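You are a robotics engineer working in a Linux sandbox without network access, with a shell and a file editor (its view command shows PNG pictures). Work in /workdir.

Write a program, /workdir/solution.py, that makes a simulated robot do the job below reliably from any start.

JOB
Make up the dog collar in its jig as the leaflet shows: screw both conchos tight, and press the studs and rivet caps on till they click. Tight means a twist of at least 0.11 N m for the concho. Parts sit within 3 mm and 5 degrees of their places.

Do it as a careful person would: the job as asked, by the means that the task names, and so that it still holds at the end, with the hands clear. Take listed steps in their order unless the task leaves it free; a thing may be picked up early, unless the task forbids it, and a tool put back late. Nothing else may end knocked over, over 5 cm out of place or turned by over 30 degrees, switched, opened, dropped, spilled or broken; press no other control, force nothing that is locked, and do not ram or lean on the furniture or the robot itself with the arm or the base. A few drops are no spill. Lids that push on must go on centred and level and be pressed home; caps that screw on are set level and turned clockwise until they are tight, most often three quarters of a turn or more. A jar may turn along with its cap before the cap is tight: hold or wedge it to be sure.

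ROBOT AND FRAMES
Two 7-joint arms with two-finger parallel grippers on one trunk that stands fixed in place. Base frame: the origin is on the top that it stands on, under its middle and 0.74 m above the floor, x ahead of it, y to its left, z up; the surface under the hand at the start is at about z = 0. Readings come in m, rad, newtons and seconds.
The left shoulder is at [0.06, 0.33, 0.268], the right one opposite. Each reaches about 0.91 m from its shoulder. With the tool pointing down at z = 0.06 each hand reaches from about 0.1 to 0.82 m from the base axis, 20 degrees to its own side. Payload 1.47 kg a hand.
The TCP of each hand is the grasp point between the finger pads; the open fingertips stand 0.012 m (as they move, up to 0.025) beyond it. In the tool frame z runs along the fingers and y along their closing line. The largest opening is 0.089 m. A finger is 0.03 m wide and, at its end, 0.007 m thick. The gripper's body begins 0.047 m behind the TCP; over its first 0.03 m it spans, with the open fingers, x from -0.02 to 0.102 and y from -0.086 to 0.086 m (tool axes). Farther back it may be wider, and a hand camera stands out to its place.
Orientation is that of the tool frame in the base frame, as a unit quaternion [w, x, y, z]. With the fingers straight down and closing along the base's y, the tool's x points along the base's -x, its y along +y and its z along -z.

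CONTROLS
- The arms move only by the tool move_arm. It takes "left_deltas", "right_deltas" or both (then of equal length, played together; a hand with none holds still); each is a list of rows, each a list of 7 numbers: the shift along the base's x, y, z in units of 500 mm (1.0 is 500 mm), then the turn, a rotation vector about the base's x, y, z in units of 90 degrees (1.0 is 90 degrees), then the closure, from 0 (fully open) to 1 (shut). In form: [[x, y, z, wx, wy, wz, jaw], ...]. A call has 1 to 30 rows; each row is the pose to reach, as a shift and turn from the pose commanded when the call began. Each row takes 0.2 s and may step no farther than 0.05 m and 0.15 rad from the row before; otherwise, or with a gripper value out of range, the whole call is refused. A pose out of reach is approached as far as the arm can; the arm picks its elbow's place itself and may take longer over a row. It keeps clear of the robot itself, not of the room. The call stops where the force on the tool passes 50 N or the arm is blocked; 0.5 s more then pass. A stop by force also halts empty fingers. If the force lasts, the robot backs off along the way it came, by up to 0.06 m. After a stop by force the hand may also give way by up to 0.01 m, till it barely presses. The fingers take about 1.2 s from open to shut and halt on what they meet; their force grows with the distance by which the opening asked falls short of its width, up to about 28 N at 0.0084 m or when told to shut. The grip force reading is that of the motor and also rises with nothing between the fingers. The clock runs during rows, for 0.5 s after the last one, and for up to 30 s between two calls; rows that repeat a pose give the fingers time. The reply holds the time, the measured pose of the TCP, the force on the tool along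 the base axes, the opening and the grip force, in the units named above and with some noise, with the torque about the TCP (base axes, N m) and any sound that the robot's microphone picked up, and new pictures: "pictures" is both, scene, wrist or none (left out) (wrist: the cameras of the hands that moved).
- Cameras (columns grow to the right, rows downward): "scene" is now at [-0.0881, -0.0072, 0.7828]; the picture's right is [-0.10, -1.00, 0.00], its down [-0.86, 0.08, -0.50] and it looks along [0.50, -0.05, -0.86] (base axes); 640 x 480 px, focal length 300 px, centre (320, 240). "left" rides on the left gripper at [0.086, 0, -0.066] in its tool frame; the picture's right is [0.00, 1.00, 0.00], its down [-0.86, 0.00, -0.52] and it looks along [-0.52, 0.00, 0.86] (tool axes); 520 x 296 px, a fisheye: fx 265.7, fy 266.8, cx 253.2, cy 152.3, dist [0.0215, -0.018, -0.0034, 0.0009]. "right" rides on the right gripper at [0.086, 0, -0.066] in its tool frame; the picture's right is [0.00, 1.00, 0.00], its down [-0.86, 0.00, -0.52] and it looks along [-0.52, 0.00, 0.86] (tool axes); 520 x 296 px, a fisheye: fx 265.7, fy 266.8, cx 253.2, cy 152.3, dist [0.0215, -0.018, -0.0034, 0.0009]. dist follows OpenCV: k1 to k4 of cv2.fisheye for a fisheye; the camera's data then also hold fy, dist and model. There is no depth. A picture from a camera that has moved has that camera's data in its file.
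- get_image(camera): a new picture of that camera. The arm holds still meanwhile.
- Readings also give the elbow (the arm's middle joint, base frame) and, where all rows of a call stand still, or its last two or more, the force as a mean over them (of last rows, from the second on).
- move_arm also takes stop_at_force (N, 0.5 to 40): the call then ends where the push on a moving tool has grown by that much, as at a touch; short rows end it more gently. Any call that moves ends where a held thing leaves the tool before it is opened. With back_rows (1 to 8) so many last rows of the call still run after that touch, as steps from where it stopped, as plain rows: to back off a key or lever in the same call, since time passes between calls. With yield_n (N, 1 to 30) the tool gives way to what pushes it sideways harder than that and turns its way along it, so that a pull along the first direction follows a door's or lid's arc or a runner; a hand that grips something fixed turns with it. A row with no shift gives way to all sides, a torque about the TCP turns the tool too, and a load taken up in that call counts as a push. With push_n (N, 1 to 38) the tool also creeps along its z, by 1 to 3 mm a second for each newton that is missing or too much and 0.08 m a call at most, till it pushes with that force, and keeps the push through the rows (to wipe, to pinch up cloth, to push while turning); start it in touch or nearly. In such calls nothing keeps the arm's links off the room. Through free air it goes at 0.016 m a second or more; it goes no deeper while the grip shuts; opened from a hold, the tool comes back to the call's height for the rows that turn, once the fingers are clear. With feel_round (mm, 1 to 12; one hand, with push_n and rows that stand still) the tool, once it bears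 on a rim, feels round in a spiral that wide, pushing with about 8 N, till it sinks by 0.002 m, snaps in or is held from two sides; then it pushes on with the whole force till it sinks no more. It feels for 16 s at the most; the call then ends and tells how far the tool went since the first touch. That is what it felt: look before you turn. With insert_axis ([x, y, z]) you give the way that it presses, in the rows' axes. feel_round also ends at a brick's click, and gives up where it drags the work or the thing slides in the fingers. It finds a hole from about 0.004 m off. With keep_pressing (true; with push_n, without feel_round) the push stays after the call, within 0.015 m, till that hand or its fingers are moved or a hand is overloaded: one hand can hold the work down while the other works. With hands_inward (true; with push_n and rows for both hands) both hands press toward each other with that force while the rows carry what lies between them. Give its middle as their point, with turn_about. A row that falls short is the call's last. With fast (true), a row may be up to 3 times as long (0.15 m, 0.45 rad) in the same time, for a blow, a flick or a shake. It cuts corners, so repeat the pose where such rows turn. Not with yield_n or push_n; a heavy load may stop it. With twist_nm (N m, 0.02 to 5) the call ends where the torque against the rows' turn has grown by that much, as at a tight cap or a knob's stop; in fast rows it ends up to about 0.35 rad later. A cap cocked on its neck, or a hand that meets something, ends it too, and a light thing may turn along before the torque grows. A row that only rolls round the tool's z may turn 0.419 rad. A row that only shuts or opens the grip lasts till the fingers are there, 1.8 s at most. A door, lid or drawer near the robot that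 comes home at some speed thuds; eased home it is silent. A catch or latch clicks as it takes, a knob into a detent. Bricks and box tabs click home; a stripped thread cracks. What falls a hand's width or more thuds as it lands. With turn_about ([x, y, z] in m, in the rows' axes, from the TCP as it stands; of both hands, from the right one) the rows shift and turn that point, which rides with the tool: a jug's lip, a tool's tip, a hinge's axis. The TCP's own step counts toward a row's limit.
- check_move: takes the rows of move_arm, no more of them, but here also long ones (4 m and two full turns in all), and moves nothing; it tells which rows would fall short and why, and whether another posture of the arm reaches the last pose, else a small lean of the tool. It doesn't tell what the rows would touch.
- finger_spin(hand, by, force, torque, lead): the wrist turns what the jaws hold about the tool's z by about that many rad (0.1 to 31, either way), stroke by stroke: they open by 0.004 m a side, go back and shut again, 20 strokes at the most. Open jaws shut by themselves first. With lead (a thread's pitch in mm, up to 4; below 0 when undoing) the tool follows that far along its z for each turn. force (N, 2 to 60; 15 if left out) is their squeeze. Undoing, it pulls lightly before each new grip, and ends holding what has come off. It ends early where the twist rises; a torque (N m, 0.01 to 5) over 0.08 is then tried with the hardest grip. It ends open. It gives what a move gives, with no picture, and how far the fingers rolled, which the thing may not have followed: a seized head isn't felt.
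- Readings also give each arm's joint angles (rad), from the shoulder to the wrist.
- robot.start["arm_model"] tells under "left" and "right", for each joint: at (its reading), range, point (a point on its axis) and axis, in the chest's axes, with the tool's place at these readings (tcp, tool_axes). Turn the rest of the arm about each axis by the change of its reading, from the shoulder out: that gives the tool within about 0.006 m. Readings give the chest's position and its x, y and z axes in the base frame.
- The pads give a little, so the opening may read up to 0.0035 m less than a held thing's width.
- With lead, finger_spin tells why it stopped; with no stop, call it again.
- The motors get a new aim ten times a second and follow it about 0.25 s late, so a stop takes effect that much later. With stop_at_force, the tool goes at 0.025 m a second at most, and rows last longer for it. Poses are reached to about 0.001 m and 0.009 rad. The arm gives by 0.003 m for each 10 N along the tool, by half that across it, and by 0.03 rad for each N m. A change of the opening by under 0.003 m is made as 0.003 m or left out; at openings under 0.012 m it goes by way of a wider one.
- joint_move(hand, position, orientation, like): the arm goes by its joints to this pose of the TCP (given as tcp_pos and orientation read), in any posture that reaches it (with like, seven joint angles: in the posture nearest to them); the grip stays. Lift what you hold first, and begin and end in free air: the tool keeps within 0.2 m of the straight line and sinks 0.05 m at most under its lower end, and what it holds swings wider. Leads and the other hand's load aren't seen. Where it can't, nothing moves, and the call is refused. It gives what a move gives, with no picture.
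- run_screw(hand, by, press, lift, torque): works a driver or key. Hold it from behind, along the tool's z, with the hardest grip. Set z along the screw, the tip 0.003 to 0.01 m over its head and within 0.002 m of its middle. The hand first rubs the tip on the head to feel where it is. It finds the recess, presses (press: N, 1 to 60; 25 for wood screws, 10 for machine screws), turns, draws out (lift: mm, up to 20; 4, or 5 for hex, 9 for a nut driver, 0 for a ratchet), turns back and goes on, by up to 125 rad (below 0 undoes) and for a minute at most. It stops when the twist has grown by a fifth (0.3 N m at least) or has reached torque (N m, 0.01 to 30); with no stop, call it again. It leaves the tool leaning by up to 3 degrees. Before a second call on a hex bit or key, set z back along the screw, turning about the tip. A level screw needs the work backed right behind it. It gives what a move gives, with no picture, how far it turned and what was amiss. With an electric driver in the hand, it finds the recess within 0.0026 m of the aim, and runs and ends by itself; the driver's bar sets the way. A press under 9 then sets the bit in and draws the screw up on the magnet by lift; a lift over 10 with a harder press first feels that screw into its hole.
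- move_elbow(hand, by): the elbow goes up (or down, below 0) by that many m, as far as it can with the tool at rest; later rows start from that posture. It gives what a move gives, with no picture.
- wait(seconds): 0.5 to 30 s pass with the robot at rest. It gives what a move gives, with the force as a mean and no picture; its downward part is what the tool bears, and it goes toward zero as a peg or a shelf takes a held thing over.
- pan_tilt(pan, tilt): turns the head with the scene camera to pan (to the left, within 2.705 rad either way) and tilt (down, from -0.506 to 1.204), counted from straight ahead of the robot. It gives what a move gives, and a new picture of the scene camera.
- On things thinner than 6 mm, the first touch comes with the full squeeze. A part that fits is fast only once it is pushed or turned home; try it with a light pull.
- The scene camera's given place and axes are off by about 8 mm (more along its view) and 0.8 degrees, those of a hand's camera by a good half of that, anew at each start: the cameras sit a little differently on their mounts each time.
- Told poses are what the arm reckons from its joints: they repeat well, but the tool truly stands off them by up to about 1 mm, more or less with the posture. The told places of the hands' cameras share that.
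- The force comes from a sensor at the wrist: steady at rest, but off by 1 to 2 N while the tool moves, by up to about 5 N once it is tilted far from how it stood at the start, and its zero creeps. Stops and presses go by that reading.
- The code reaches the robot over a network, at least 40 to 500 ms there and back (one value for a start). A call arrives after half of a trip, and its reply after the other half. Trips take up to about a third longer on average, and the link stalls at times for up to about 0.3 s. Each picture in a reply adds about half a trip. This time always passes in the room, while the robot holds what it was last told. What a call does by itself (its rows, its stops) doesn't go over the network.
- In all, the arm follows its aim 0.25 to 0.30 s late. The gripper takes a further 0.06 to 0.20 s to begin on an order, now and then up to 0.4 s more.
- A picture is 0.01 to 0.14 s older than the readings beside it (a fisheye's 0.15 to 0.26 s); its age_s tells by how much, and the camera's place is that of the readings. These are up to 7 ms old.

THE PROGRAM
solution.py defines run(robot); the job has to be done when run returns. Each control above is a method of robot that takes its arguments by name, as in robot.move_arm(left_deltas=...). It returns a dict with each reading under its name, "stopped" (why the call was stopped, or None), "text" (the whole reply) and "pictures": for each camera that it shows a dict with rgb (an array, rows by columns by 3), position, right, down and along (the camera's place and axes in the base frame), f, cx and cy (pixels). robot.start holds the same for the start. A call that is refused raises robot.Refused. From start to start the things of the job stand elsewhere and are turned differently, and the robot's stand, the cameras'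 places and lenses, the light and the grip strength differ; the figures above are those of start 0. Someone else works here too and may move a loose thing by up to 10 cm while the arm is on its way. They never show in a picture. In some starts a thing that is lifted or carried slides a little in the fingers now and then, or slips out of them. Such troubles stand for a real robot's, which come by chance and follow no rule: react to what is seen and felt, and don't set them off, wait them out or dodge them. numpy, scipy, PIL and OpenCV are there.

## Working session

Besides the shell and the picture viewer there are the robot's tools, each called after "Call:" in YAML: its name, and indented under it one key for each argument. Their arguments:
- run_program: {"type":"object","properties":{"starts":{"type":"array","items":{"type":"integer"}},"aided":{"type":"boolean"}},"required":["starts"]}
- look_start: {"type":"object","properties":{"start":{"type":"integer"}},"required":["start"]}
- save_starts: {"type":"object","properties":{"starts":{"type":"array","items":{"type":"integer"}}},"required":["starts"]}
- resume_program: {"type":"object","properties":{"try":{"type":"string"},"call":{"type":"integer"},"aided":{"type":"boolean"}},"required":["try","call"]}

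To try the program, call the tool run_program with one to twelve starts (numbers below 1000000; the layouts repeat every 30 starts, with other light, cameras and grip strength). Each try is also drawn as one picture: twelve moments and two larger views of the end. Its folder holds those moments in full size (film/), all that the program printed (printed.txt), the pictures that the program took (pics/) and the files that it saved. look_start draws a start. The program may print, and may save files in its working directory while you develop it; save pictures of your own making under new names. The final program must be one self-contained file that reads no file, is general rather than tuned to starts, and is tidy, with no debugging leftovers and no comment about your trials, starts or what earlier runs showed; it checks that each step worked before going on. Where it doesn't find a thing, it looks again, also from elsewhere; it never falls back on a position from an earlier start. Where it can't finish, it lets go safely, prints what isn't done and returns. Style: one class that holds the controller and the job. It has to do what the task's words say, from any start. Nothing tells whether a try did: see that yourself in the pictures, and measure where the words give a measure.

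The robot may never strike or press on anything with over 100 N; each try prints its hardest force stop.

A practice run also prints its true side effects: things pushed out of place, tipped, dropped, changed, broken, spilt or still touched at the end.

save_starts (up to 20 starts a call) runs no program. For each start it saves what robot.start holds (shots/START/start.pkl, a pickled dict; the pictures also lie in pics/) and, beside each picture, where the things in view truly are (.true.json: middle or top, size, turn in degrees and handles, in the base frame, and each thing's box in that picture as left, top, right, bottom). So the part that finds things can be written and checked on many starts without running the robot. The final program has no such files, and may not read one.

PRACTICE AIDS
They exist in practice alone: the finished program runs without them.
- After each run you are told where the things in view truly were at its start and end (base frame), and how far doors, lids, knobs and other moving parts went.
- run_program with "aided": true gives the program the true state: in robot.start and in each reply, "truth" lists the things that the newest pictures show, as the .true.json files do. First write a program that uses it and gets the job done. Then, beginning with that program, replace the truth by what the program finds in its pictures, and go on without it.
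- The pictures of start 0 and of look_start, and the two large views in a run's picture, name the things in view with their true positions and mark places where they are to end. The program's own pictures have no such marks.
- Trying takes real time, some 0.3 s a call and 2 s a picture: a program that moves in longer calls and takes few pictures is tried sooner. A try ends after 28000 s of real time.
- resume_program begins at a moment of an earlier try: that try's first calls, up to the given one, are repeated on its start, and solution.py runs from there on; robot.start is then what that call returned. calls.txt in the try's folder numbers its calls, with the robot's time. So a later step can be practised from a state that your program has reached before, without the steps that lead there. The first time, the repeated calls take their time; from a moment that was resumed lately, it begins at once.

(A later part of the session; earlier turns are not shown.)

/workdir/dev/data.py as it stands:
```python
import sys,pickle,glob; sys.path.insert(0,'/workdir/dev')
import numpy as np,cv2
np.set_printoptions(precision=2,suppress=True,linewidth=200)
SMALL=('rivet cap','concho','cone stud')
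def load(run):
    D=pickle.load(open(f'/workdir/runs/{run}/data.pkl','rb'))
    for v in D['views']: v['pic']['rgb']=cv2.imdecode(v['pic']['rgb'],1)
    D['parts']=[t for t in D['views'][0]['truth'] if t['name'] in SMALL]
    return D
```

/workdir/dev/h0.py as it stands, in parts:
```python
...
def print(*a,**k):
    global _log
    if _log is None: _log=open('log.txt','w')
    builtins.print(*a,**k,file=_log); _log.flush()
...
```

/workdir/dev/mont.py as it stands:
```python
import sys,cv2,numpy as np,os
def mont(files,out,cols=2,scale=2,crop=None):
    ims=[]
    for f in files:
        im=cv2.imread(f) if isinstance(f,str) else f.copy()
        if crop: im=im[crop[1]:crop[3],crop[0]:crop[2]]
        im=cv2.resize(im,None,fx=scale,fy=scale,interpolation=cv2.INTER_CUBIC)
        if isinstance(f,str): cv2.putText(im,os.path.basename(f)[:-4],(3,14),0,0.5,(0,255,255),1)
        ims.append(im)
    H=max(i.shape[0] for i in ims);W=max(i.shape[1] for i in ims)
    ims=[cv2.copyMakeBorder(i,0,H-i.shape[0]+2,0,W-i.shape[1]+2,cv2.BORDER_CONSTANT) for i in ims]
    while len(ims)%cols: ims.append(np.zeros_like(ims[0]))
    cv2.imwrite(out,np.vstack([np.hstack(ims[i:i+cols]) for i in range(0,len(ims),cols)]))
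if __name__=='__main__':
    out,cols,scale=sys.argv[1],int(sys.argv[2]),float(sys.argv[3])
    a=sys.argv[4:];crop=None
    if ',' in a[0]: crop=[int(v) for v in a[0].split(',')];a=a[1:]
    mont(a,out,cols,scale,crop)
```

Call:
run_program:
  starts: [30,32,33,34,37,40,42,46,47,51,57,58]
  aided: true

```text
start 30: the program ran to its end; ended at 215 s after 104 calls; force stops 0; side effects: none; picture: runs/012_start30/film.png
truly, at the start (base frame, m): tan face strap middle [0.363, -0.055, 0.024], turned -90.0 degrees; brass collar plate middle [0.288, 0.02, 0.022], turned -90.0 degrees; red rosette middle [0.288, -0.155, 0.023], turned -90.0 degrees; red rosette middle [0.288, -0.215, 0.023], turned -90.0 degrees; lead ring tab middle [0.361, 0.207, 0.036], turned -90.0 degrees; rivet cap middle [0.412, -0.116, 0.006], turned 85.0 degrees; rivet cap middle [0.32, 0.012, 0.018], turned 167.0 degrees; concho middle [0.412, 0.069, 0.007], turned -167.0 degrees; concho middle [0.393, -0.396, 0.013], turned 108.0 degrees; cone stud middle [0.365, 0.292, 0.006], turned 19.0 degrees; cone stud middle [0.321, 0.04, 0.019], turned -9.0 degrees; cone stud middle [0.317, 0.109, 0.019], turned 178.0 degrees; cone stud middle [0.408, -0.35, 0.007], turned 123.0 degrees; cone stud middle [0.391, -0.294, 0.019], turned 97.0 degrees; cone stud middle [0.325, -0.267, 0.019], turned -73.0 degrees; collar leaflet middle [0.565, 0.056, 0.133], turned -89.0 degrees
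truly, at the end (base frame, m): tan face strap middle [0.363, -0.055, 0.024], turned -90.0 degrees; brass collar plate middle [0.288, 0.02, 0.022], turned -90.0 degrees; red rosette middle [0.288, -0.155, 0.023], turned -90.0 degrees; red rosette middle [0.288, -0.215, 0.023], turned -90.0 degrees; lead ring tab middle [0.361, 0.207, 0.036], turned -90.0 degrees; rivet cap middle [0.32, 0.012, 0.018], turned 167.0 degrees; concho middle [0.412, 0.069, 0.007], turned -167.0 degrees; concho middle [0.393, -0.396, 0.013], turned 108.0 degrees; cone stud middle [0.365, 0.292, 0.006], turned 19.0 degrees; cone stud middle [0.321, 0.04, 0.019], turned -9.0 degrees; cone stud middle [0.317, 0.109, 0.019], turned 178.0 degrees; cone stud middle [0.408, -0.35, 0.007], turned 123.0 degrees; cone stud middle [0.391, -0.294, 0.019], turned 97.0 degrees; cone stud middle [0.325, -0.267, 0.019], turned -73.0 degrees; clamp bolt middle [0.205, -0.624, 0.03], turned -36.0 degrees; red sewing spool middle [0.25, -0.48, 0.022], turned -90.0 degrees

start 32: the program ran to its end; ended at 199 s after 98 calls; force stops 0; side effects: none; picture: runs/012_start32/film.png
truly, at the start (base frame, m): tan face strap middle [0.363, -0.055, 0.024], turned -90.0 degrees; brass collar plate middle [0.288, 0.02, 0.022], turned -90.0 degrees; red rosette middle [0.288, -0.155, 0.023], turned -90.0 degrees; red rosette middle [0.288, -0.215, 0.023], turned -90.0 degrees; lead ring tab middle [0.361, 0.207, 0.036], turned -90.0 degrees; rivet cap middle [0.411, -0.046, 0.006], turned -87.0 degrees; rivet cap middle [0.413, 0.017, 0.006], turned -143.0 degrees; concho middle [0.409, -0.166, 0.012], turned -92.0 degrees; concho middle [0.27, -0.368, 0.019], turned -93.0 degrees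; cone stud middle [0.213, 0.267, 0.019], turned -79.0 degrees; cone stud middle [0.288, 0.19, 0.021], turned 90.0 degrees; cone stud middle [0.429, 0.188, 0.007], turned -36.0 degrees; cone stud middle [0.422, -0.273, 0.006], turned -3.0 degrees; cone stud middle [0.394, -0.397, 0.007], turned -22.0 degrees; cone stud middle [0.267, -0.331, 0.019], turned 25.0 degrees; collar leaflet middle [0.572, 0.034, 0.133], turned -89.0 degrees
truly, at the end (base frame, m): tan face strap middle [0.363, -0.055, 0.024], turned -90.0 degrees; brass collar plate middle [0.288, 0.02, 0.022], turned -90.0 degrees; red rosette middle [0.288, -0.155, 0.023], turned -90.0 degrees; red rosette middle [0.288, -0.215, 0.023], turned -90.0 degrees; lead ring tab middle [0.361, 0.207, 0.036], turned -90.0 degrees; rivet cap middle [0.411, -0.046, 0.006], turned -87.0 degrees; rivet cap middle [0.413, 0.017, 0.006], turned -143.0 degrees; concho middle [0.409, -0.166, 0.012], turned -92.0 degrees; concho middle [0.27, -0.368, 0.019], turned -93.0 degrees; cone stud middle [0.213, 0.267, 0.019], turned -79.0 degrees; cone stud middle [0.288, 0.19, 0.021], turned 90.0 degrees; cone stud middle [0.429, 0.188, 0.007], turned -36.0 degrees; cone stud middle [0.422, -0.273, 0.006], turned -3.0 degrees; cone stud middle [0.394, -0.397, 0.007], turned -22.0 degrees; cone stud middle [0.267, -0.331, 0.019], turned 25.0 degrees; clamp bolt middle [0.205, -0.624, 0.03], turned -36.0 degrees

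start 33: the program ran to its end; ended at 242 s after 105 calls; force stops 0; side effects: none; picture: runs/012_start33/film.png
truly, at the start (base frame, m): tan face strap middle [0.363, -0.055, 0.024], turned -90.0 degrees; brass collar plate middle [0.288, 0.02, 0.022], turned -90.0 degrees; red rosette middle [0.288, -0.155, 0.023], turned -90.0 degrees; red rosette middle [0.288, -0.215, 0.023], turned -90.0 degrees; lead ring tab middle [0.361, 0.207, 0.036], turned -90.0 degrees; rivet cap middle [0.461, 0.203, 0.006], turned -157.0 degrees; rivet cap middle [0.413, 0.086, 0.006], turned 100.0 degrees; concho middle [0.439, -0.082, 0.007], turned 102.0 degrees; concho middle [0.395, -0.405, 0.007], turned -67.0 degrees; cone stud middle [0.426, 0.271, 0.007], turned -137.0 degrees; cone stud middle [0.408, 0.155, 0.007], turned -72.0 degrees; cone stud middle [0.305, 0.097, 0.019], turned 32.0 degrees; cone stud middle [0.271, -0.257, 0.019], turned -179.0 degrees; cone stud middle [0.224, -0.45, 0.007], turned -114.0 degrees; cone stud middle [0.319, -0.298, 0.019], turned -122.0 degrees; collar leaflet middle [0.55, -0.109, 0.133], turned -90.0 degrees
truly, at the end (base frame, m): tan face strap middle [0.363, -0.055, 0.024], turned -90.0 degrees; brass collar plate middle [0.288, 0.02, 0.022], turned -90.0 degrees; red rosette middle [0.288, -0.155, 0.023], turned -90.0 degrees; red rosette middle [0.288, -0.215, 0.023], turned -90.0 degrees; lead ring tab middle [0.361, 0.207, 0.036], turned -90.0 degrees; rivet cap middle [0.461, 0.203, 0.006], turned -157.0 degrees; rivet cap middle [0.413, 0.086, 0.006], turned 100.0 degrees; concho middle [0.439, -0.082, 0.007], turned 102.0 degrees; concho middle [0.395, -0.405, 0.007], turned -67.0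 degrees; cone stud middle [0.426, 0.271, 0.007], turned -137.0 degrees; cone stud middle [0.408, 0.155, 0.007], turned -72.0 degrees; cone stud middle [0.305, 0.097, 0.019], turned 32.0 degrees; cone stud middle [0.271, -0.257, 0.019], turned -179.0 degrees; cone stud middle [0.224, -0.45, 0.007], turned -114.0 degrees; cone stud middle [0.319, -0.298, 0.019], turned -122.0 degrees; clamp bolt middle [0.205, -0.624, 0.03], turned -36.0 degrees

start 34: the program ran to its end; ended at 217 s after 107 calls; force stops 0; side effects: none; picture: runs/012_start34/film.png
truly, at the start (base frame, m): tan face strap middle [0.413, -0.005, 0.024], turned -90.0 degrees; brass collar plate middle [0.338, 0.07, 0.022], turned -90.0 degrees; red rosette middle [0.338, -0.105, 0.023], turned -90.0 degrees; red rosette middle [0.338, -0.165, 0.023], turned -90.0 degrees; lead ring tab middle [0.411, 0.257, 0.036], turned -90.0 degrees; rivet cap middle [0.503, -0.107, 0.006], turned 18.0 degrees; rivet cap middle [0.366, 0.173, 0.018], turned -131.0 degrees; concho middle [0.36, -0.005, 0.019], turned -163.0 degrees; concho middle [0.459, -0.254, 0.013], turned 40.0 degrees; cone stud middle [0.265, 0.336, 0.006], turned 145.0 degrees; cone stud middle [0.458, 0.161, 0.007], turned 73.0 degrees; cone stud middle [0.499, 0.014, 0.007], turned -44.0 degrees; cone stud middle [0.466, -0.312, 0.009], turned -19.0 degrees; cone stud middle [0.41, -0.295, 0.019], turned -137.0 degrees; cone stud middle [0.4, -0.255, 0.021], turned 90.0 degrees; cream sewing spool middle [0.37, -0.43, 0.022], turned -90.0 degrees
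truly, at the end (base frame, m): tan face strap middle [0.413, -0.005, 0.024], turned -90.0 degrees; brass collar plate middle [0.338, 0.07, 0.022], turned -90.0 degrees; red rosette middle [0.338, -0.105, 0.023], turned -90.0 degrees; red rosette middle [0.338, -0.165, 0.023], turned -90.0 degrees; lead ring tab middle [0.411, 0.257, 0.036], turned -90.0 degrees; rivet cap middle [0.503, -0.107, 0.006], turned 18.0 degrees; concho middle [0.36, -0.005, 0.019], turned -163.0 degrees; concho middle [0.459, -0.254, 0.013], turned 40.0 degrees; cone stud middle [0.458, 0.161, 0.007], turned 73.0 degrees; cone stud middle [0.499, 0.014, 0.007], turned -44.0 degrees; cone stud middle [0.466, -0.312, 0.009], turned -19.0 degrees; cone stud middle [0.41, -0.295, 0.019], turned -137.0 degrees; cone stud middle [0.4, -0.255, 0.021], turned 90.0 degrees; clamp bolt middle [0.255, -0.574, 0.03], turned -36.0 degrees; blue sewing spool middle [0.23, -0.43, 0.022], turned -90.0 degrees; spool washer middle [0.32, -0.508, 0.019], turned -90.0 degrees

start 37: the program ran to its end; ended at 203 s after 103 calls; force stops 0; side effects: none; picture: runs/012_start37/film.png
truly, at the start (base frame, m): tan face strap middle [0.363, -0.105, 0.024], turned -90.0 degrees; brass collar plate middle [0.288, -0.03, 0.022], turned -90.0 degrees; red rosette middle [0.288, -0.205, 0.023], turned -90.0 degrees; red rosette middle [0.288, -0.265, 0.023], turned -90.0 degrees; lead ring tab middle [0.361, 0.157, 0.036], turned -90.0 degrees; rivet cap middle [0.405, 0.152, 0.006], turned 18.0 degrees; rivet cap middle [0.46, -0.213, 0.006], turned 75.0 degrees; concho middle [0.423, 0.042, 0.007], turned -137.0 degrees; concho middle [0.351, -0.392, 0.019], turned 37.0 degrees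; cone stud middle [0.277, 0.241, 0.007], turned 159.0 degrees; cone stud middle [0.437, -0.159, 0.007], turned 39.0 degrees; cone stud middle [0.429, -0.069, 0.007], turned 159.0 degrees; cone stud middle [0.248, -0.452, 0.007], turned -179.0 degrees; cone stud middle [0.337, -0.453, 0.009], turned -97.0 degrees; cone stud middle [0.38, -0.334, 0.019], turned -155.0 degrees; cream sewing spool middle [0.32, -0.53, 0.022], turned -90.0 degrees
truly, at the end (base frame, m): tan face strap middle [0.363, -0.105, 0.024], turned -90.0 degrees; brass collar plate middle [0.288, -0.03, 0.022], turned -90.0 degrees; red rosette middle [0.288, -0.205, 0.023], turned -90.0 degrees; red rosette middle [0.288, -0.265, 0.023], turned -90.0 degrees; lead ring tab middle [0.361, 0.157, 0.036], turned -90.0 degrees; rivet cap middle [0.405, 0.152, 0.006], turned 18.0 degrees; rivet cap middle [0.46, -0.213, 0.006], turned 75.0 degrees; concho middle [0.423, 0.042, 0.007], turned -137.0 degrees; concho middle [0.351, -0.392, 0.019], turned 37.0 degrees; cone stud middle [0.437, -0.159, 0.007], turned 39.0 degrees; cone stud middle [0.429, -0.069, 0.007], turned 159.0 degrees; cone stud middle [0.248, -0.452, 0.007], turned -179.0 degrees; cone stud middle [0.337, -0.453, 0.009], turned -97.0 degrees; cone stud middle [0.38, -0.334, 0.019], turned -155.0 degrees; red sewing spool middle [0.25, -0.53, 0.022], turned -90.0 degrees; blue sewing spool middle [0.18, -0.53, 0.022], turned -90.0 degrees

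start 40: the program ran to its end; ended at 206 s after 101 calls; force stops 0; side effects: none; picture: runs/012_start40/film.png
truly, at the start (base frame, m): tan face strap middle [0.413, -0.105, 0.024], turned -90.0 degrees; brass collar plate middle [0.338, -0.03, 0.022], turned -90.0 degrees; red rosette middle [0.338, -0.205, 0.023], turned -90.0 degrees; red rosette middle [0.338, -0.265, 0.023], turned -90.0 degrees; lead ring tab middle [0.411, 0.157, 0.036], turned -90.0 degrees; rivet cap middle [0.358, 0.068, 0.018], turned 89.0 degrees; rivet cap middle [0.307, 0.019, 0.018], turned 92.0 degrees; concho middle [0.464, -0.304, 0.007], turned -44.0 degrees; concho middle [0.419, -0.356, 0.019], turned 24.0 degrees; cone stud middle [0.291, 0.242, 0.006], turned 107.0 degrees; cone stud middle [0.491, 0.003, 0.007], turned 94.0 degrees; cone stud middle [0.463, -0.07, 0.007], turned -75.0 degrees; cone stud middle [0.316, -0.329, 0.019], turned -34.0 degrees; cone stud middle [0.406, -0.406, 0.019], turned 106.0 degrees; cone stud middle [0.338, -0.398, 0.019], turned 42.0 degrees; cream sewing spool middle [0.37, -0.53, 0.022], turned -90.0 degrees
truly, at the end (base frame, m): tan face strap middle [0.413, -0.105, 0.024], turned -90.0 degrees; brass collar plate middle [0.338, -0.03, 0.022], turned -90.0 degrees; red rosette middle [0.338, -0.205, 0.023], turned -90.0 degrees; red rosette middle [0.338, -0.265, 0.023], turned -90.0 degrees; lead ring tab middle [0.411, 0.157, 0.036], turned -90.0 degrees; rivet cap middle [0.307, 0.019, 0.018], turned 92.0 degrees; concho middle [0.464, -0.304, 0.007], turned -44.0 degrees; concho middle [0.419, -0.356, 0.019], turned 24.0 degrees; cone stud middle [0.291, 0.242, 0.006], turned 107.0 degrees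; cone stud middle [0.491, 0.003, 0.007], turned 94.0 degrees; cone stud middle [0.463, -0.07, 0.007], turned -75.0 degrees; cone stud middle [0.316, -0.329, 0.019], turned -34.0 degrees; cone stud middle [0.406, -0.406, 0.019], turned 106.0 degrees; cone stud middle [0.338, -0.398, 0.019], turned 42.0 degrees; blue sewing spool middle [0.23, -0.53, 0.022], turned -90.0 degrees; red sewing spool middle [0.3, -0.53, 0.022], turned -90.0 degrees

start 42: the program ran to its end; ended at 186 s after 101 calls; force stops 0; side effects: none; picture: runs/012_start42/film.png
truly, at the start (base frame, m): tan face strap middle [0.413, -0.105, 0.024], turned -90.0 degrees; brass collar plate middle [0.338, -0.03, 0.022], turned -90.0 degrees; red rosette middle [0.338, -0.205, 0.023], turned -90.0 degrees; red rosette middle [0.338, -0.265, 0.023], turned -90.0 degrees; lead ring tab middle [0.411, 0.157, 0.036], turned -90.0 degrees; rivet cap middle [0.507, 0.126, 0.006], turned 58.0 degrees; rivet cap middle [0.454, 0.024, 0.006], turned -91.0 degrees; concho middle [0.467, -0.159, 0.007], turned 118.0 degrees; concho middle [0.299, -0.451, 0.007], turned -112.0 degrees; cone stud middle [0.319, 0.222, 0.019], turned -15.0 degrees; cone stud middle [0.43, 0.116, 0.019], turned 7.0 degrees; cone stud middle [0.467, -0.049, 0.007], turned 156.0 degrees; cone stud middle [0.359, -0.419, 0.019], turned 85.0 degrees; cone stud middle [0.401, -0.404, 0.019], turned -113.0 degrees; cone stud middle [0.375, -0.328, 0.019], turned 61.0 degrees; collar leaflet middle [0.621, -0.159, 0.133], turned -96.0 degrees
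truly, at the end (base frame, m): tan face strap middle [0.413, -0.105, 0.024], turned -90.0 degrees; brass collar plate middle [0.338, -0.03, 0.022], turned -90.0 degrees; red rosette middle [0.338, -0.205, 0.023], turned -90.0 degrees; red rosette middle [0.338, -0.265, 0.023], turned -90.0 degrees; lead ring tab middle [0.411, 0.157, 0.036], turned -90.0 degrees; rivet cap middle [0.507, 0.126, 0.006], turned 58.0 degrees; concho middle [0.467, -0.159, 0.007], turned 118.0 degrees; concho middle [0.299, -0.451, 0.007], turned -112.0 degrees; cone stud middle [0.319, 0.222, 0.019], turned -15.0 degrees; cone stud middle [0.467, -0.049, 0.007], turned 156.0 degrees; cone stud middle [0.359, -0.419, 0.019], turned 85.0 degrees; cone stud middle [0.401, -0.404, 0.019], turned -113.0 degrees; blue sewing spool middle [0.23, -0.53, 0.022], turned -90.0 degrees; red sewing spool middle [0.3, -0.53, 0.022], turned -90.0 degrees; clamp bolt middle [0.255, -0.674, 0.03], turned -36.0 degrees; spool washer middle [0.32, -0.608, 0.019], turned -90.0 degrees

start 46: the program ran to its end; ended at 225 s after 101 calls; force stops 0; side effects: none; picture: runs/012_start46/film.png
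truly, at the start (base frame, m): tan face strap middle [0.413, -0.005, 0.024], turned -90.0 degrees; brass collar plate middle [0.338, 0.07, 0.022], turned -90.0 degrees; red rosette middle [0.338, -0.105, 0.023], turned -90.0 degrees; red rosette middle [0.338, -0.165, 0.023], turned -90.0 degrees; lead ring tab middle [0.411, 0.257, 0.036], turned -90.0 degrees; rivet cap middle [0.458, -0.126, 0.006], turned -22.0 degrees; rivet cap middle [0.473, -0.199, 0.006], turned 58.0 degrees; concho middle [0.346, -0.003, 0.019], turned 82.0 degrees; concho middle [0.376, -0.33, 0.019], turned 150.0 degrees; cone stud middle [0.314, 0.32, 0.019], turned 87.0 degrees; cone stud middle [0.501, 0.15, 0.007], turned 7.0 degrees; cone stud middle [0.334, -0.052, 0.019], turned 60.0 degrees; cone stud middle [0.373, -0.288, 0.019], turned 21.0 degrees; cone stud middle [0.457, -0.315, 0.009], turned 3.0 degrees; cone stud middle [0.411, -0.288, 0.019], turned 8.0 degrees; collar leaflet middle [0.624, -0.054, 0.133], turned -94.0 degrees
truly, at the end (base frame, m): tan face strap middle [0.413, -0.005, 0.024], turned -90.0 degrees; brass collar plate middle [0.338, 0.07, 0.022], turned -90.0 degrees; red rosette middle [0.338, -0.105, 0.023], turned -90.0 degrees; red rosette middle [0.338, -0.165, 0.023], turned -90.0 degrees; lead ring tab middle [0.411, 0.257, 0.036], turned -90.0 degrees; concho middle [0.346, -0.003, 0.019], turned 82.0 degrees; concho middle [0.376, -0.33, 0.019], turned 150.0 degrees; cone stud middle [0.314, 0.32, 0.019], turned 87.0 degrees; cone stud middle [0.501, 0.15, 0.007], turned 7.0 degrees; cone stud middle [0.373, -0.288, 0.019], turned 21.0 degrees; cone stud middle [0.457, -0.315, 0.009], turned 3.0 degrees; cone stud middle [0.411, -0.288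, 0.019], turned 8.0 degrees; clamp bolt middle [0.255, -0.574, 0.03], turned -36.0 degrees; blue sewing spool middle [0.23, -0.43, 0.022], turned -90.0 degrees; spool washer middle [0.32, -0.508, 0.019], turned -90.0 degrees; spool washer middle [0.32, -0.565, 0.019], turned -90.0 degrees

start 47: the program ran to its end; ended at 190 s after 101 calls; force stops 0; side effects: none; picture: runs/012_start47/film.png
truly, at the start (base frame, m): tan face strap middle [0.413, -0.005, 0.024], turned -90.0 degrees; brass collar plate middle [0.338, 0.07, 0.022], turned -90.0 degrees; red rosette middle [0.338, -0.105, 0.023], turned -90.0 degrees; red rosette middle [0.338, -0.165, 0.023], turned -90.0 degrees; lead ring tab middle [0.411, 0.257, 0.036], turned -90.0 degrees; rivet cap middle [0.488, 0.011, 0.006], turned -33.0 degrees; rivet cap middle [0.48, -0.121, 0.006], turned 163.0 degrees; concho middle [0.477, 0.051, 0.007], turned -100.0 degrees; concho middle [0.3, -0.347, 0.012], turned 105.0 degrees; cone stud middle [0.251, 0.346, 0.006], turned 96.0 degrees; cone stud middle [0.373, 0.139, 0.019], turned -152.0 degrees; cone stud middle [0.503, 0.229, 0.007], turned 72.0 degrees; cone stud middle [0.462, -0.281, 0.007], turned 115.0 degrees; cone stud middle [0.368, -0.237, 0.019], turned 73.0 degrees; cone stud middle [0.4, -0.345, 0.007], turned -91.0 degrees; collar leaflet middle [0.6, -0.05, 0.133], turned -88.0 degrees
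truly, at the end (base frame, m): tan face strap middle [0.413, -0.005, 0.024], turned -90.0 degrees; brass collar plate middle [0.338, 0.07, 0.022], turned -90.0 degrees; red rosette middle [0.338, -0.105, 0.023], turned -90.0 degrees; red rosette middle [0.338, -0.165, 0.023], turned -90.0 degrees; lead ring tab middle [0.411, 0.257, 0.036], turned -90.0 degrees; rivet cap middle [0.488, 0.011, 0.006], turned -33.0 degrees; rivet cap middle [0.48, -0.121, 0.006], turned 163.0 degrees; concho middle [0.477, 0.051, 0.007], turned -100.0 degrees; concho middle [0.3, -0.347, 0.012], turned 105.0 degrees; cone stud middle [0.251, 0.346, 0.006], turned 96.0 degrees; cone stud middle [0.373, 0.139, 0.019], turned -152.0 degrees; cone stud middle [0.503, 0.229, 0.007], turned 72.0 degrees; cone stud middle [0.462, -0.281, 0.007], turned 115.0 degrees; cone stud middle [0.368, -0.237, 0.019], turned 73.0 degrees; cone stud middle [0.4, -0.345, 0.007], turned -91.0 degrees; clamp bolt middle [0.255, -0.574, 0.03], turned -36.0 degrees

start 51: the program ran to its end; ended at 199 s after 105 calls; force stops 0; side effects: none; picture: runs/012_start51/film.png
truly, at the start (base frame, m): tan face strap middle [0.363, -0.105, 0.024], turned -90.0 degrees; brass collar plate middle [0.288, -0.03, 0.022], turned -90.0 degrees; red rosette middle [0.288, -0.205, 0.023], turned -90.0 degrees; red rosette middle [0.288, -0.265, 0.023], turned -90.0 degrees; lead ring tab middle [0.361, 0.157, 0.036], turned -90.0 degrees; rivet cap middle [0.307, 0.071, 0.018], turned 81.0 degrees; rivet cap middle [0.413, -0.176, 0.006], turned -94.0 degrees; concho middle [0.408, -0.257, 0.013], turned 90.0 degrees; concho middle [0.37, -0.404, 0.019], turned -34.0 degrees; cone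 stud middle [0.349, 0.245, 0.007], turned 133.0 degrees; cone stud middle [0.421, -0.116, 0.007], turned -48.0 degrees; cone stud middle [0.302, -0.088, 0.019], turned -102.0 degrees; cone stud middle [0.414, -0.411, 0.007], turned -46.0 degrees; cone stud middle [0.328, -0.381, 0.019], turned -68.0 degrees; cone stud middle [0.341, -0.338, 0.019], turned -99.0 degrees; collar leaflet middle [0.561, -0.137, 0.133], turned -96.0 degrees
truly, at the end (base frame, m): tan face strap middle [0.363, -0.105, 0.024], turned -90.0 degrees; brass collar plate middle [0.288, -0.03, 0.022], turned -90.0 degrees; red rosette middle [0.288, -0.205, 0.023], turned -90.0 degrees; red rosette middle [0.288, -0.265, 0.023], turned -90.0 degrees; lead ring tab middle [0.361, 0.157, 0.036], turned -90.0 degrees; rivet cap middle [0.307, 0.071, 0.018], turned 81.0 degrees; rivet cap middle [0.441, -0.223, 0.006], turned -94.0 degrees; concho middle [0.408, -0.257, 0.013], turned 90.0 degrees; concho middle [0.37, -0.404, 0.019], turned -34.0 degrees; cone stud middle [0.421, -0.116, 0.007], turned -48.0 degrees; cone stud middle [0.302, -0.088, 0.019], turned -102.0 degrees; cone stud middle [0.414, -0.411, 0.007], turned -46.0 degrees; cone stud middle [0.328, -0.381, 0.019], turned -68.0 degrees; cone stud middle [0.341, -0.338, 0.019], turned -99.0 degrees; red sewing spool middle [0.25, -0.53, 0.022], turned -90.0 degrees; blue sewing spool middle [0.18, -0.53, 0.022], turned -90.0 degrees

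start 57: the program ran to its end; ended at 241 s after 102 calls; force stops 0; side effects: none; picture: runs/012_start57/film.png
truly, at the start (base frame, m): tan face strap middle [0.413, -0.005, 0.024], turned -90.0 degrees; brass collar plate middle [0.338, 0.07, 0.022], turned -90.0 degrees; red rosette middle [0.338, -0.105, 0.023], turned -90.0 degrees; red rosette middle [0.338, -0.165, 0.023], turned -90.0 degrees; lead ring tab middle [0.411, 0.257, 0.036], turned -90.0 degrees; rivet cap middle [0.489, 0.054, 0.006], turned -1.0 degrees; rivet cap middle [0.481, 0.114, 0.006], turned -111.0 degrees; concho middle [0.489, -0.085, 0.007], turned -78.0 degrees; concho middle [0.268, -0.372, 0.007], turned -112.0 degrees; cone stud middle [0.315, 0.343, 0.007], turned 116.0 degrees; cone stud middle [0.459, 0.156, 0.007], turned -61.0 degrees; cone stud middle [0.502, 0.252, 0.007], turned -133.0 degrees; cone stud middle [0.377, -0.349, 0.009], turned -117.0 degrees; cone stud middle [0.418, -0.317, 0.019], turned 113.0 degrees; cone stud middle [0.343, -0.221, 0.019], turned 126.0 degrees; collar leaflet middle [0.604, -0.039, 0.133], turned -91.0 degrees
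truly, at the end (base frame, m): tan face strap middle [0.413, -0.005, 0.024], turned -90.0 degrees; brass collar plate middle [0.338, 0.07, 0.022], turned -90.0 degrees; red rosette middle [0.338, -0.105, 0.023], turned -90.0 degrees; red rosette middle [0.338, -0.165, 0.023], turned -90.0 degrees; lead ring tab middle [0.411, 0.257, 0.036], turned -90.0 degrees; rivet cap middle [0.481, 0.114, 0.006], turned -111.0 degrees; concho middle [0.489, -0.085, 0.007], turned -78.0 degrees; concho middle [0.268, -0.372, 0.007], turned -112.0 degrees; cone stud middle [0.315, 0.343, 0.007], turned 116.0 degrees; cone stud middle [0.459, 0.156, 0.007], turned -61.0 degrees; cone stud middle [0.502, 0.252, 0.007], turned -133.0 degrees; cone stud middle [0.377, -0.349, 0.009], turned -117.0 degrees; cone stud middle [0.418, -0.317, 0.019], turned 113.0 degrees; cone stud middle [0.343, -0.221, 0.019], turned 126.0 degrees; clamp bolt middle [0.255, -0.574, 0.03], turned -36.0 degrees; blue sewing spool middle [0.23, -0.43, 0.022], turned -90.0 degrees

start 58: the program ran to its end; ended at 194 s after 102 calls; force stops 0; side effects: none; picture: runs/012_start58/film.png
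truly, at the start (base frame, m): tan face strap middle [0.413, -0.105, 0.024], turned -90.0 degrees; brass collar plate middle [0.338, -0.03, 0.022], turned -90.0 degrees; red rosette middle [0.338, -0.205, 0.023], turned -90.0 degrees; red rosette middle [0.338, -0.265, 0.023], turned -90.0 degrees; lead ring tab middle [0.411, 0.157, 0.036], turned -90.0 degrees; rivet cap middle [0.464, -0.042, 0.006], turned -95.0 degrees; rivet cap middle [0.472, -0.26, 0.006], turned -164.0 degrees; concho middle [0.493, -0.212, 0.007], turned 177.0 degrees; concho middle [0.404, -0.471, 0.007], turned 157.0 degrees; cone stud middle [0.315, 0.245, 0.007], turned 48.0 degrees; cone stud middle [0.466, 0.087, 0.007], turned -178.0 degrees; cone stud middle [0.336, 0.133, 0.019], turned -13.0 degrees; cone stud middle [0.411, -0.36, 0.019], turned 103.0 degrees; cone stud middle [0.34, -0.392, 0.019], turned -90.0 degrees; cone stud middle [0.298, -0.453, 0.007], turned 94.0 degrees; collar leaflet middle [0.612, -0.111, 0.133], turned -88.0 degrees
truly, at the end (base frame, m): tan face strap middle [0.413, -0.105, 0.024], turned -90.0 degrees; brass collar plate middle [0.338, -0.03, 0.022], turned -90.0 degrees; red rosette middle [0.338, -0.205, 0.023], turned -90.0 degrees; red rosette middle [0.338, -0.265, 0.023], turned -90.0 degrees; lead ring tab middle [0.411, 0.157, 0.036], turned -90.0 degrees; rivet cap middle [0.464, -0.042, 0.006], turned -95.0 degrees; rivet cap middle [0.472, -0.26, 0.006], turned -164.0 degrees; concho middle [0.493, -0.212, 0.007], turned 177.0 degrees; concho middle [0.404, -0.471, 0.007], turned 157.0 degrees; cone stud middle [0.466, 0.087, 0.007], turned -178.0 degrees; cone stud middle [0.336, 0.133, 0.019], turned -13.0 degrees; cone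 stud middle [0.411, -0.36, 0.019], turned 103.0 degrees; cone stud middle [0.34, -0.392, 0.019], turned -90.0 degrees; cone stud middle [0.298, -0.453, 0.007], turned 94.0 degrees; blue sewing spool middle [0.23, -0.53, 0.022], turned -90.0 degrees; red sewing spool middle [0.3, -0.53, 0.022], turned -90.0 degrees
```

```bash
cd /workdir; python - <<'E'
import sys; sys.path.insert(0,'dev')
from data import *
from mont import mont
D=load('012_start33'); V=D['views']
ims=[v['pic']['rgb'][...,::-1] for v in V if v['tag'] in('survey',)]+[v['pic']['rgb'][...,::-1] for v in V if v['tag']=='cal'][:4]
mont(ims,'view/a.png',3,1)
ims=[load(r)['views'][0]['pic']['rgb'][60:400,:,::-1] for r in ('012_start33','012_start58','012_start51','012_start34')]
mont(ims,'view/b.png',2,1.2)
cl={}
for r in sorted(glob.glob('runs/01[12]_*')):
    D=load(r[5:]); c=[t for t in D['views'][0]['truth'] if 'face' in t['name']][0]['centre']
    for v in D['views']:
        for t in v['truth'] or []:
            if not any(k in t['name'] for k in('stud','cap','concho','face','plate','rosette','tab','leaflet')): cl[(t['name'],round(t['centre'][0]-c[0]+.083,3),round(t['centre'][1]-c[1],3))]=(t['size'],t['foot_top_z'])
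for k in cl: print(k,cl[k])
E
```

```text
('clamp bolt', -0.075, -0.569) ([0.022, 0.022, 0.138], [0.019, 0.041])
('collar board', 0.0, 0.0) ([0.66, 0.235, 0.025], [0.0, 0.025])
('cream sewing spool', 0.04, -0.425) ([0.037, 0.037, 0.044], [0.0, 0.044])
('red sewing spool', -0.03, -0.425) ([0.037, 0.037, 0.044], [0.0, 0.044])
('collar strap', -0.07, 0.003) ([0.582, 0.054, 0.019], [0.011, 0.03])
('spool washer', -0.01, -0.503) ([0.038, 0.038, 0.004], [0.017, 0.021])
('spool washer', -0.01, -0.56) ([0.038, 0.038, 0.004], [0.017, 0.021])
('blue sewing spool', -0.1, -0.425) ([0.037, 0.037, 0.044], [0.0, 0.044])
('red sewing spool', -0.033, -0.424) ([0.037, 0.037, 0.044], [-0.001, 0.049])
('red sewing spool', -0.029, -0.426) ([0.037, 0.037, 0.044], [0.0, 0.044])
('bolt rest', -0.045, -0.56) ([0.17, 0.13, 0.031], [0.0, 0.031])
```

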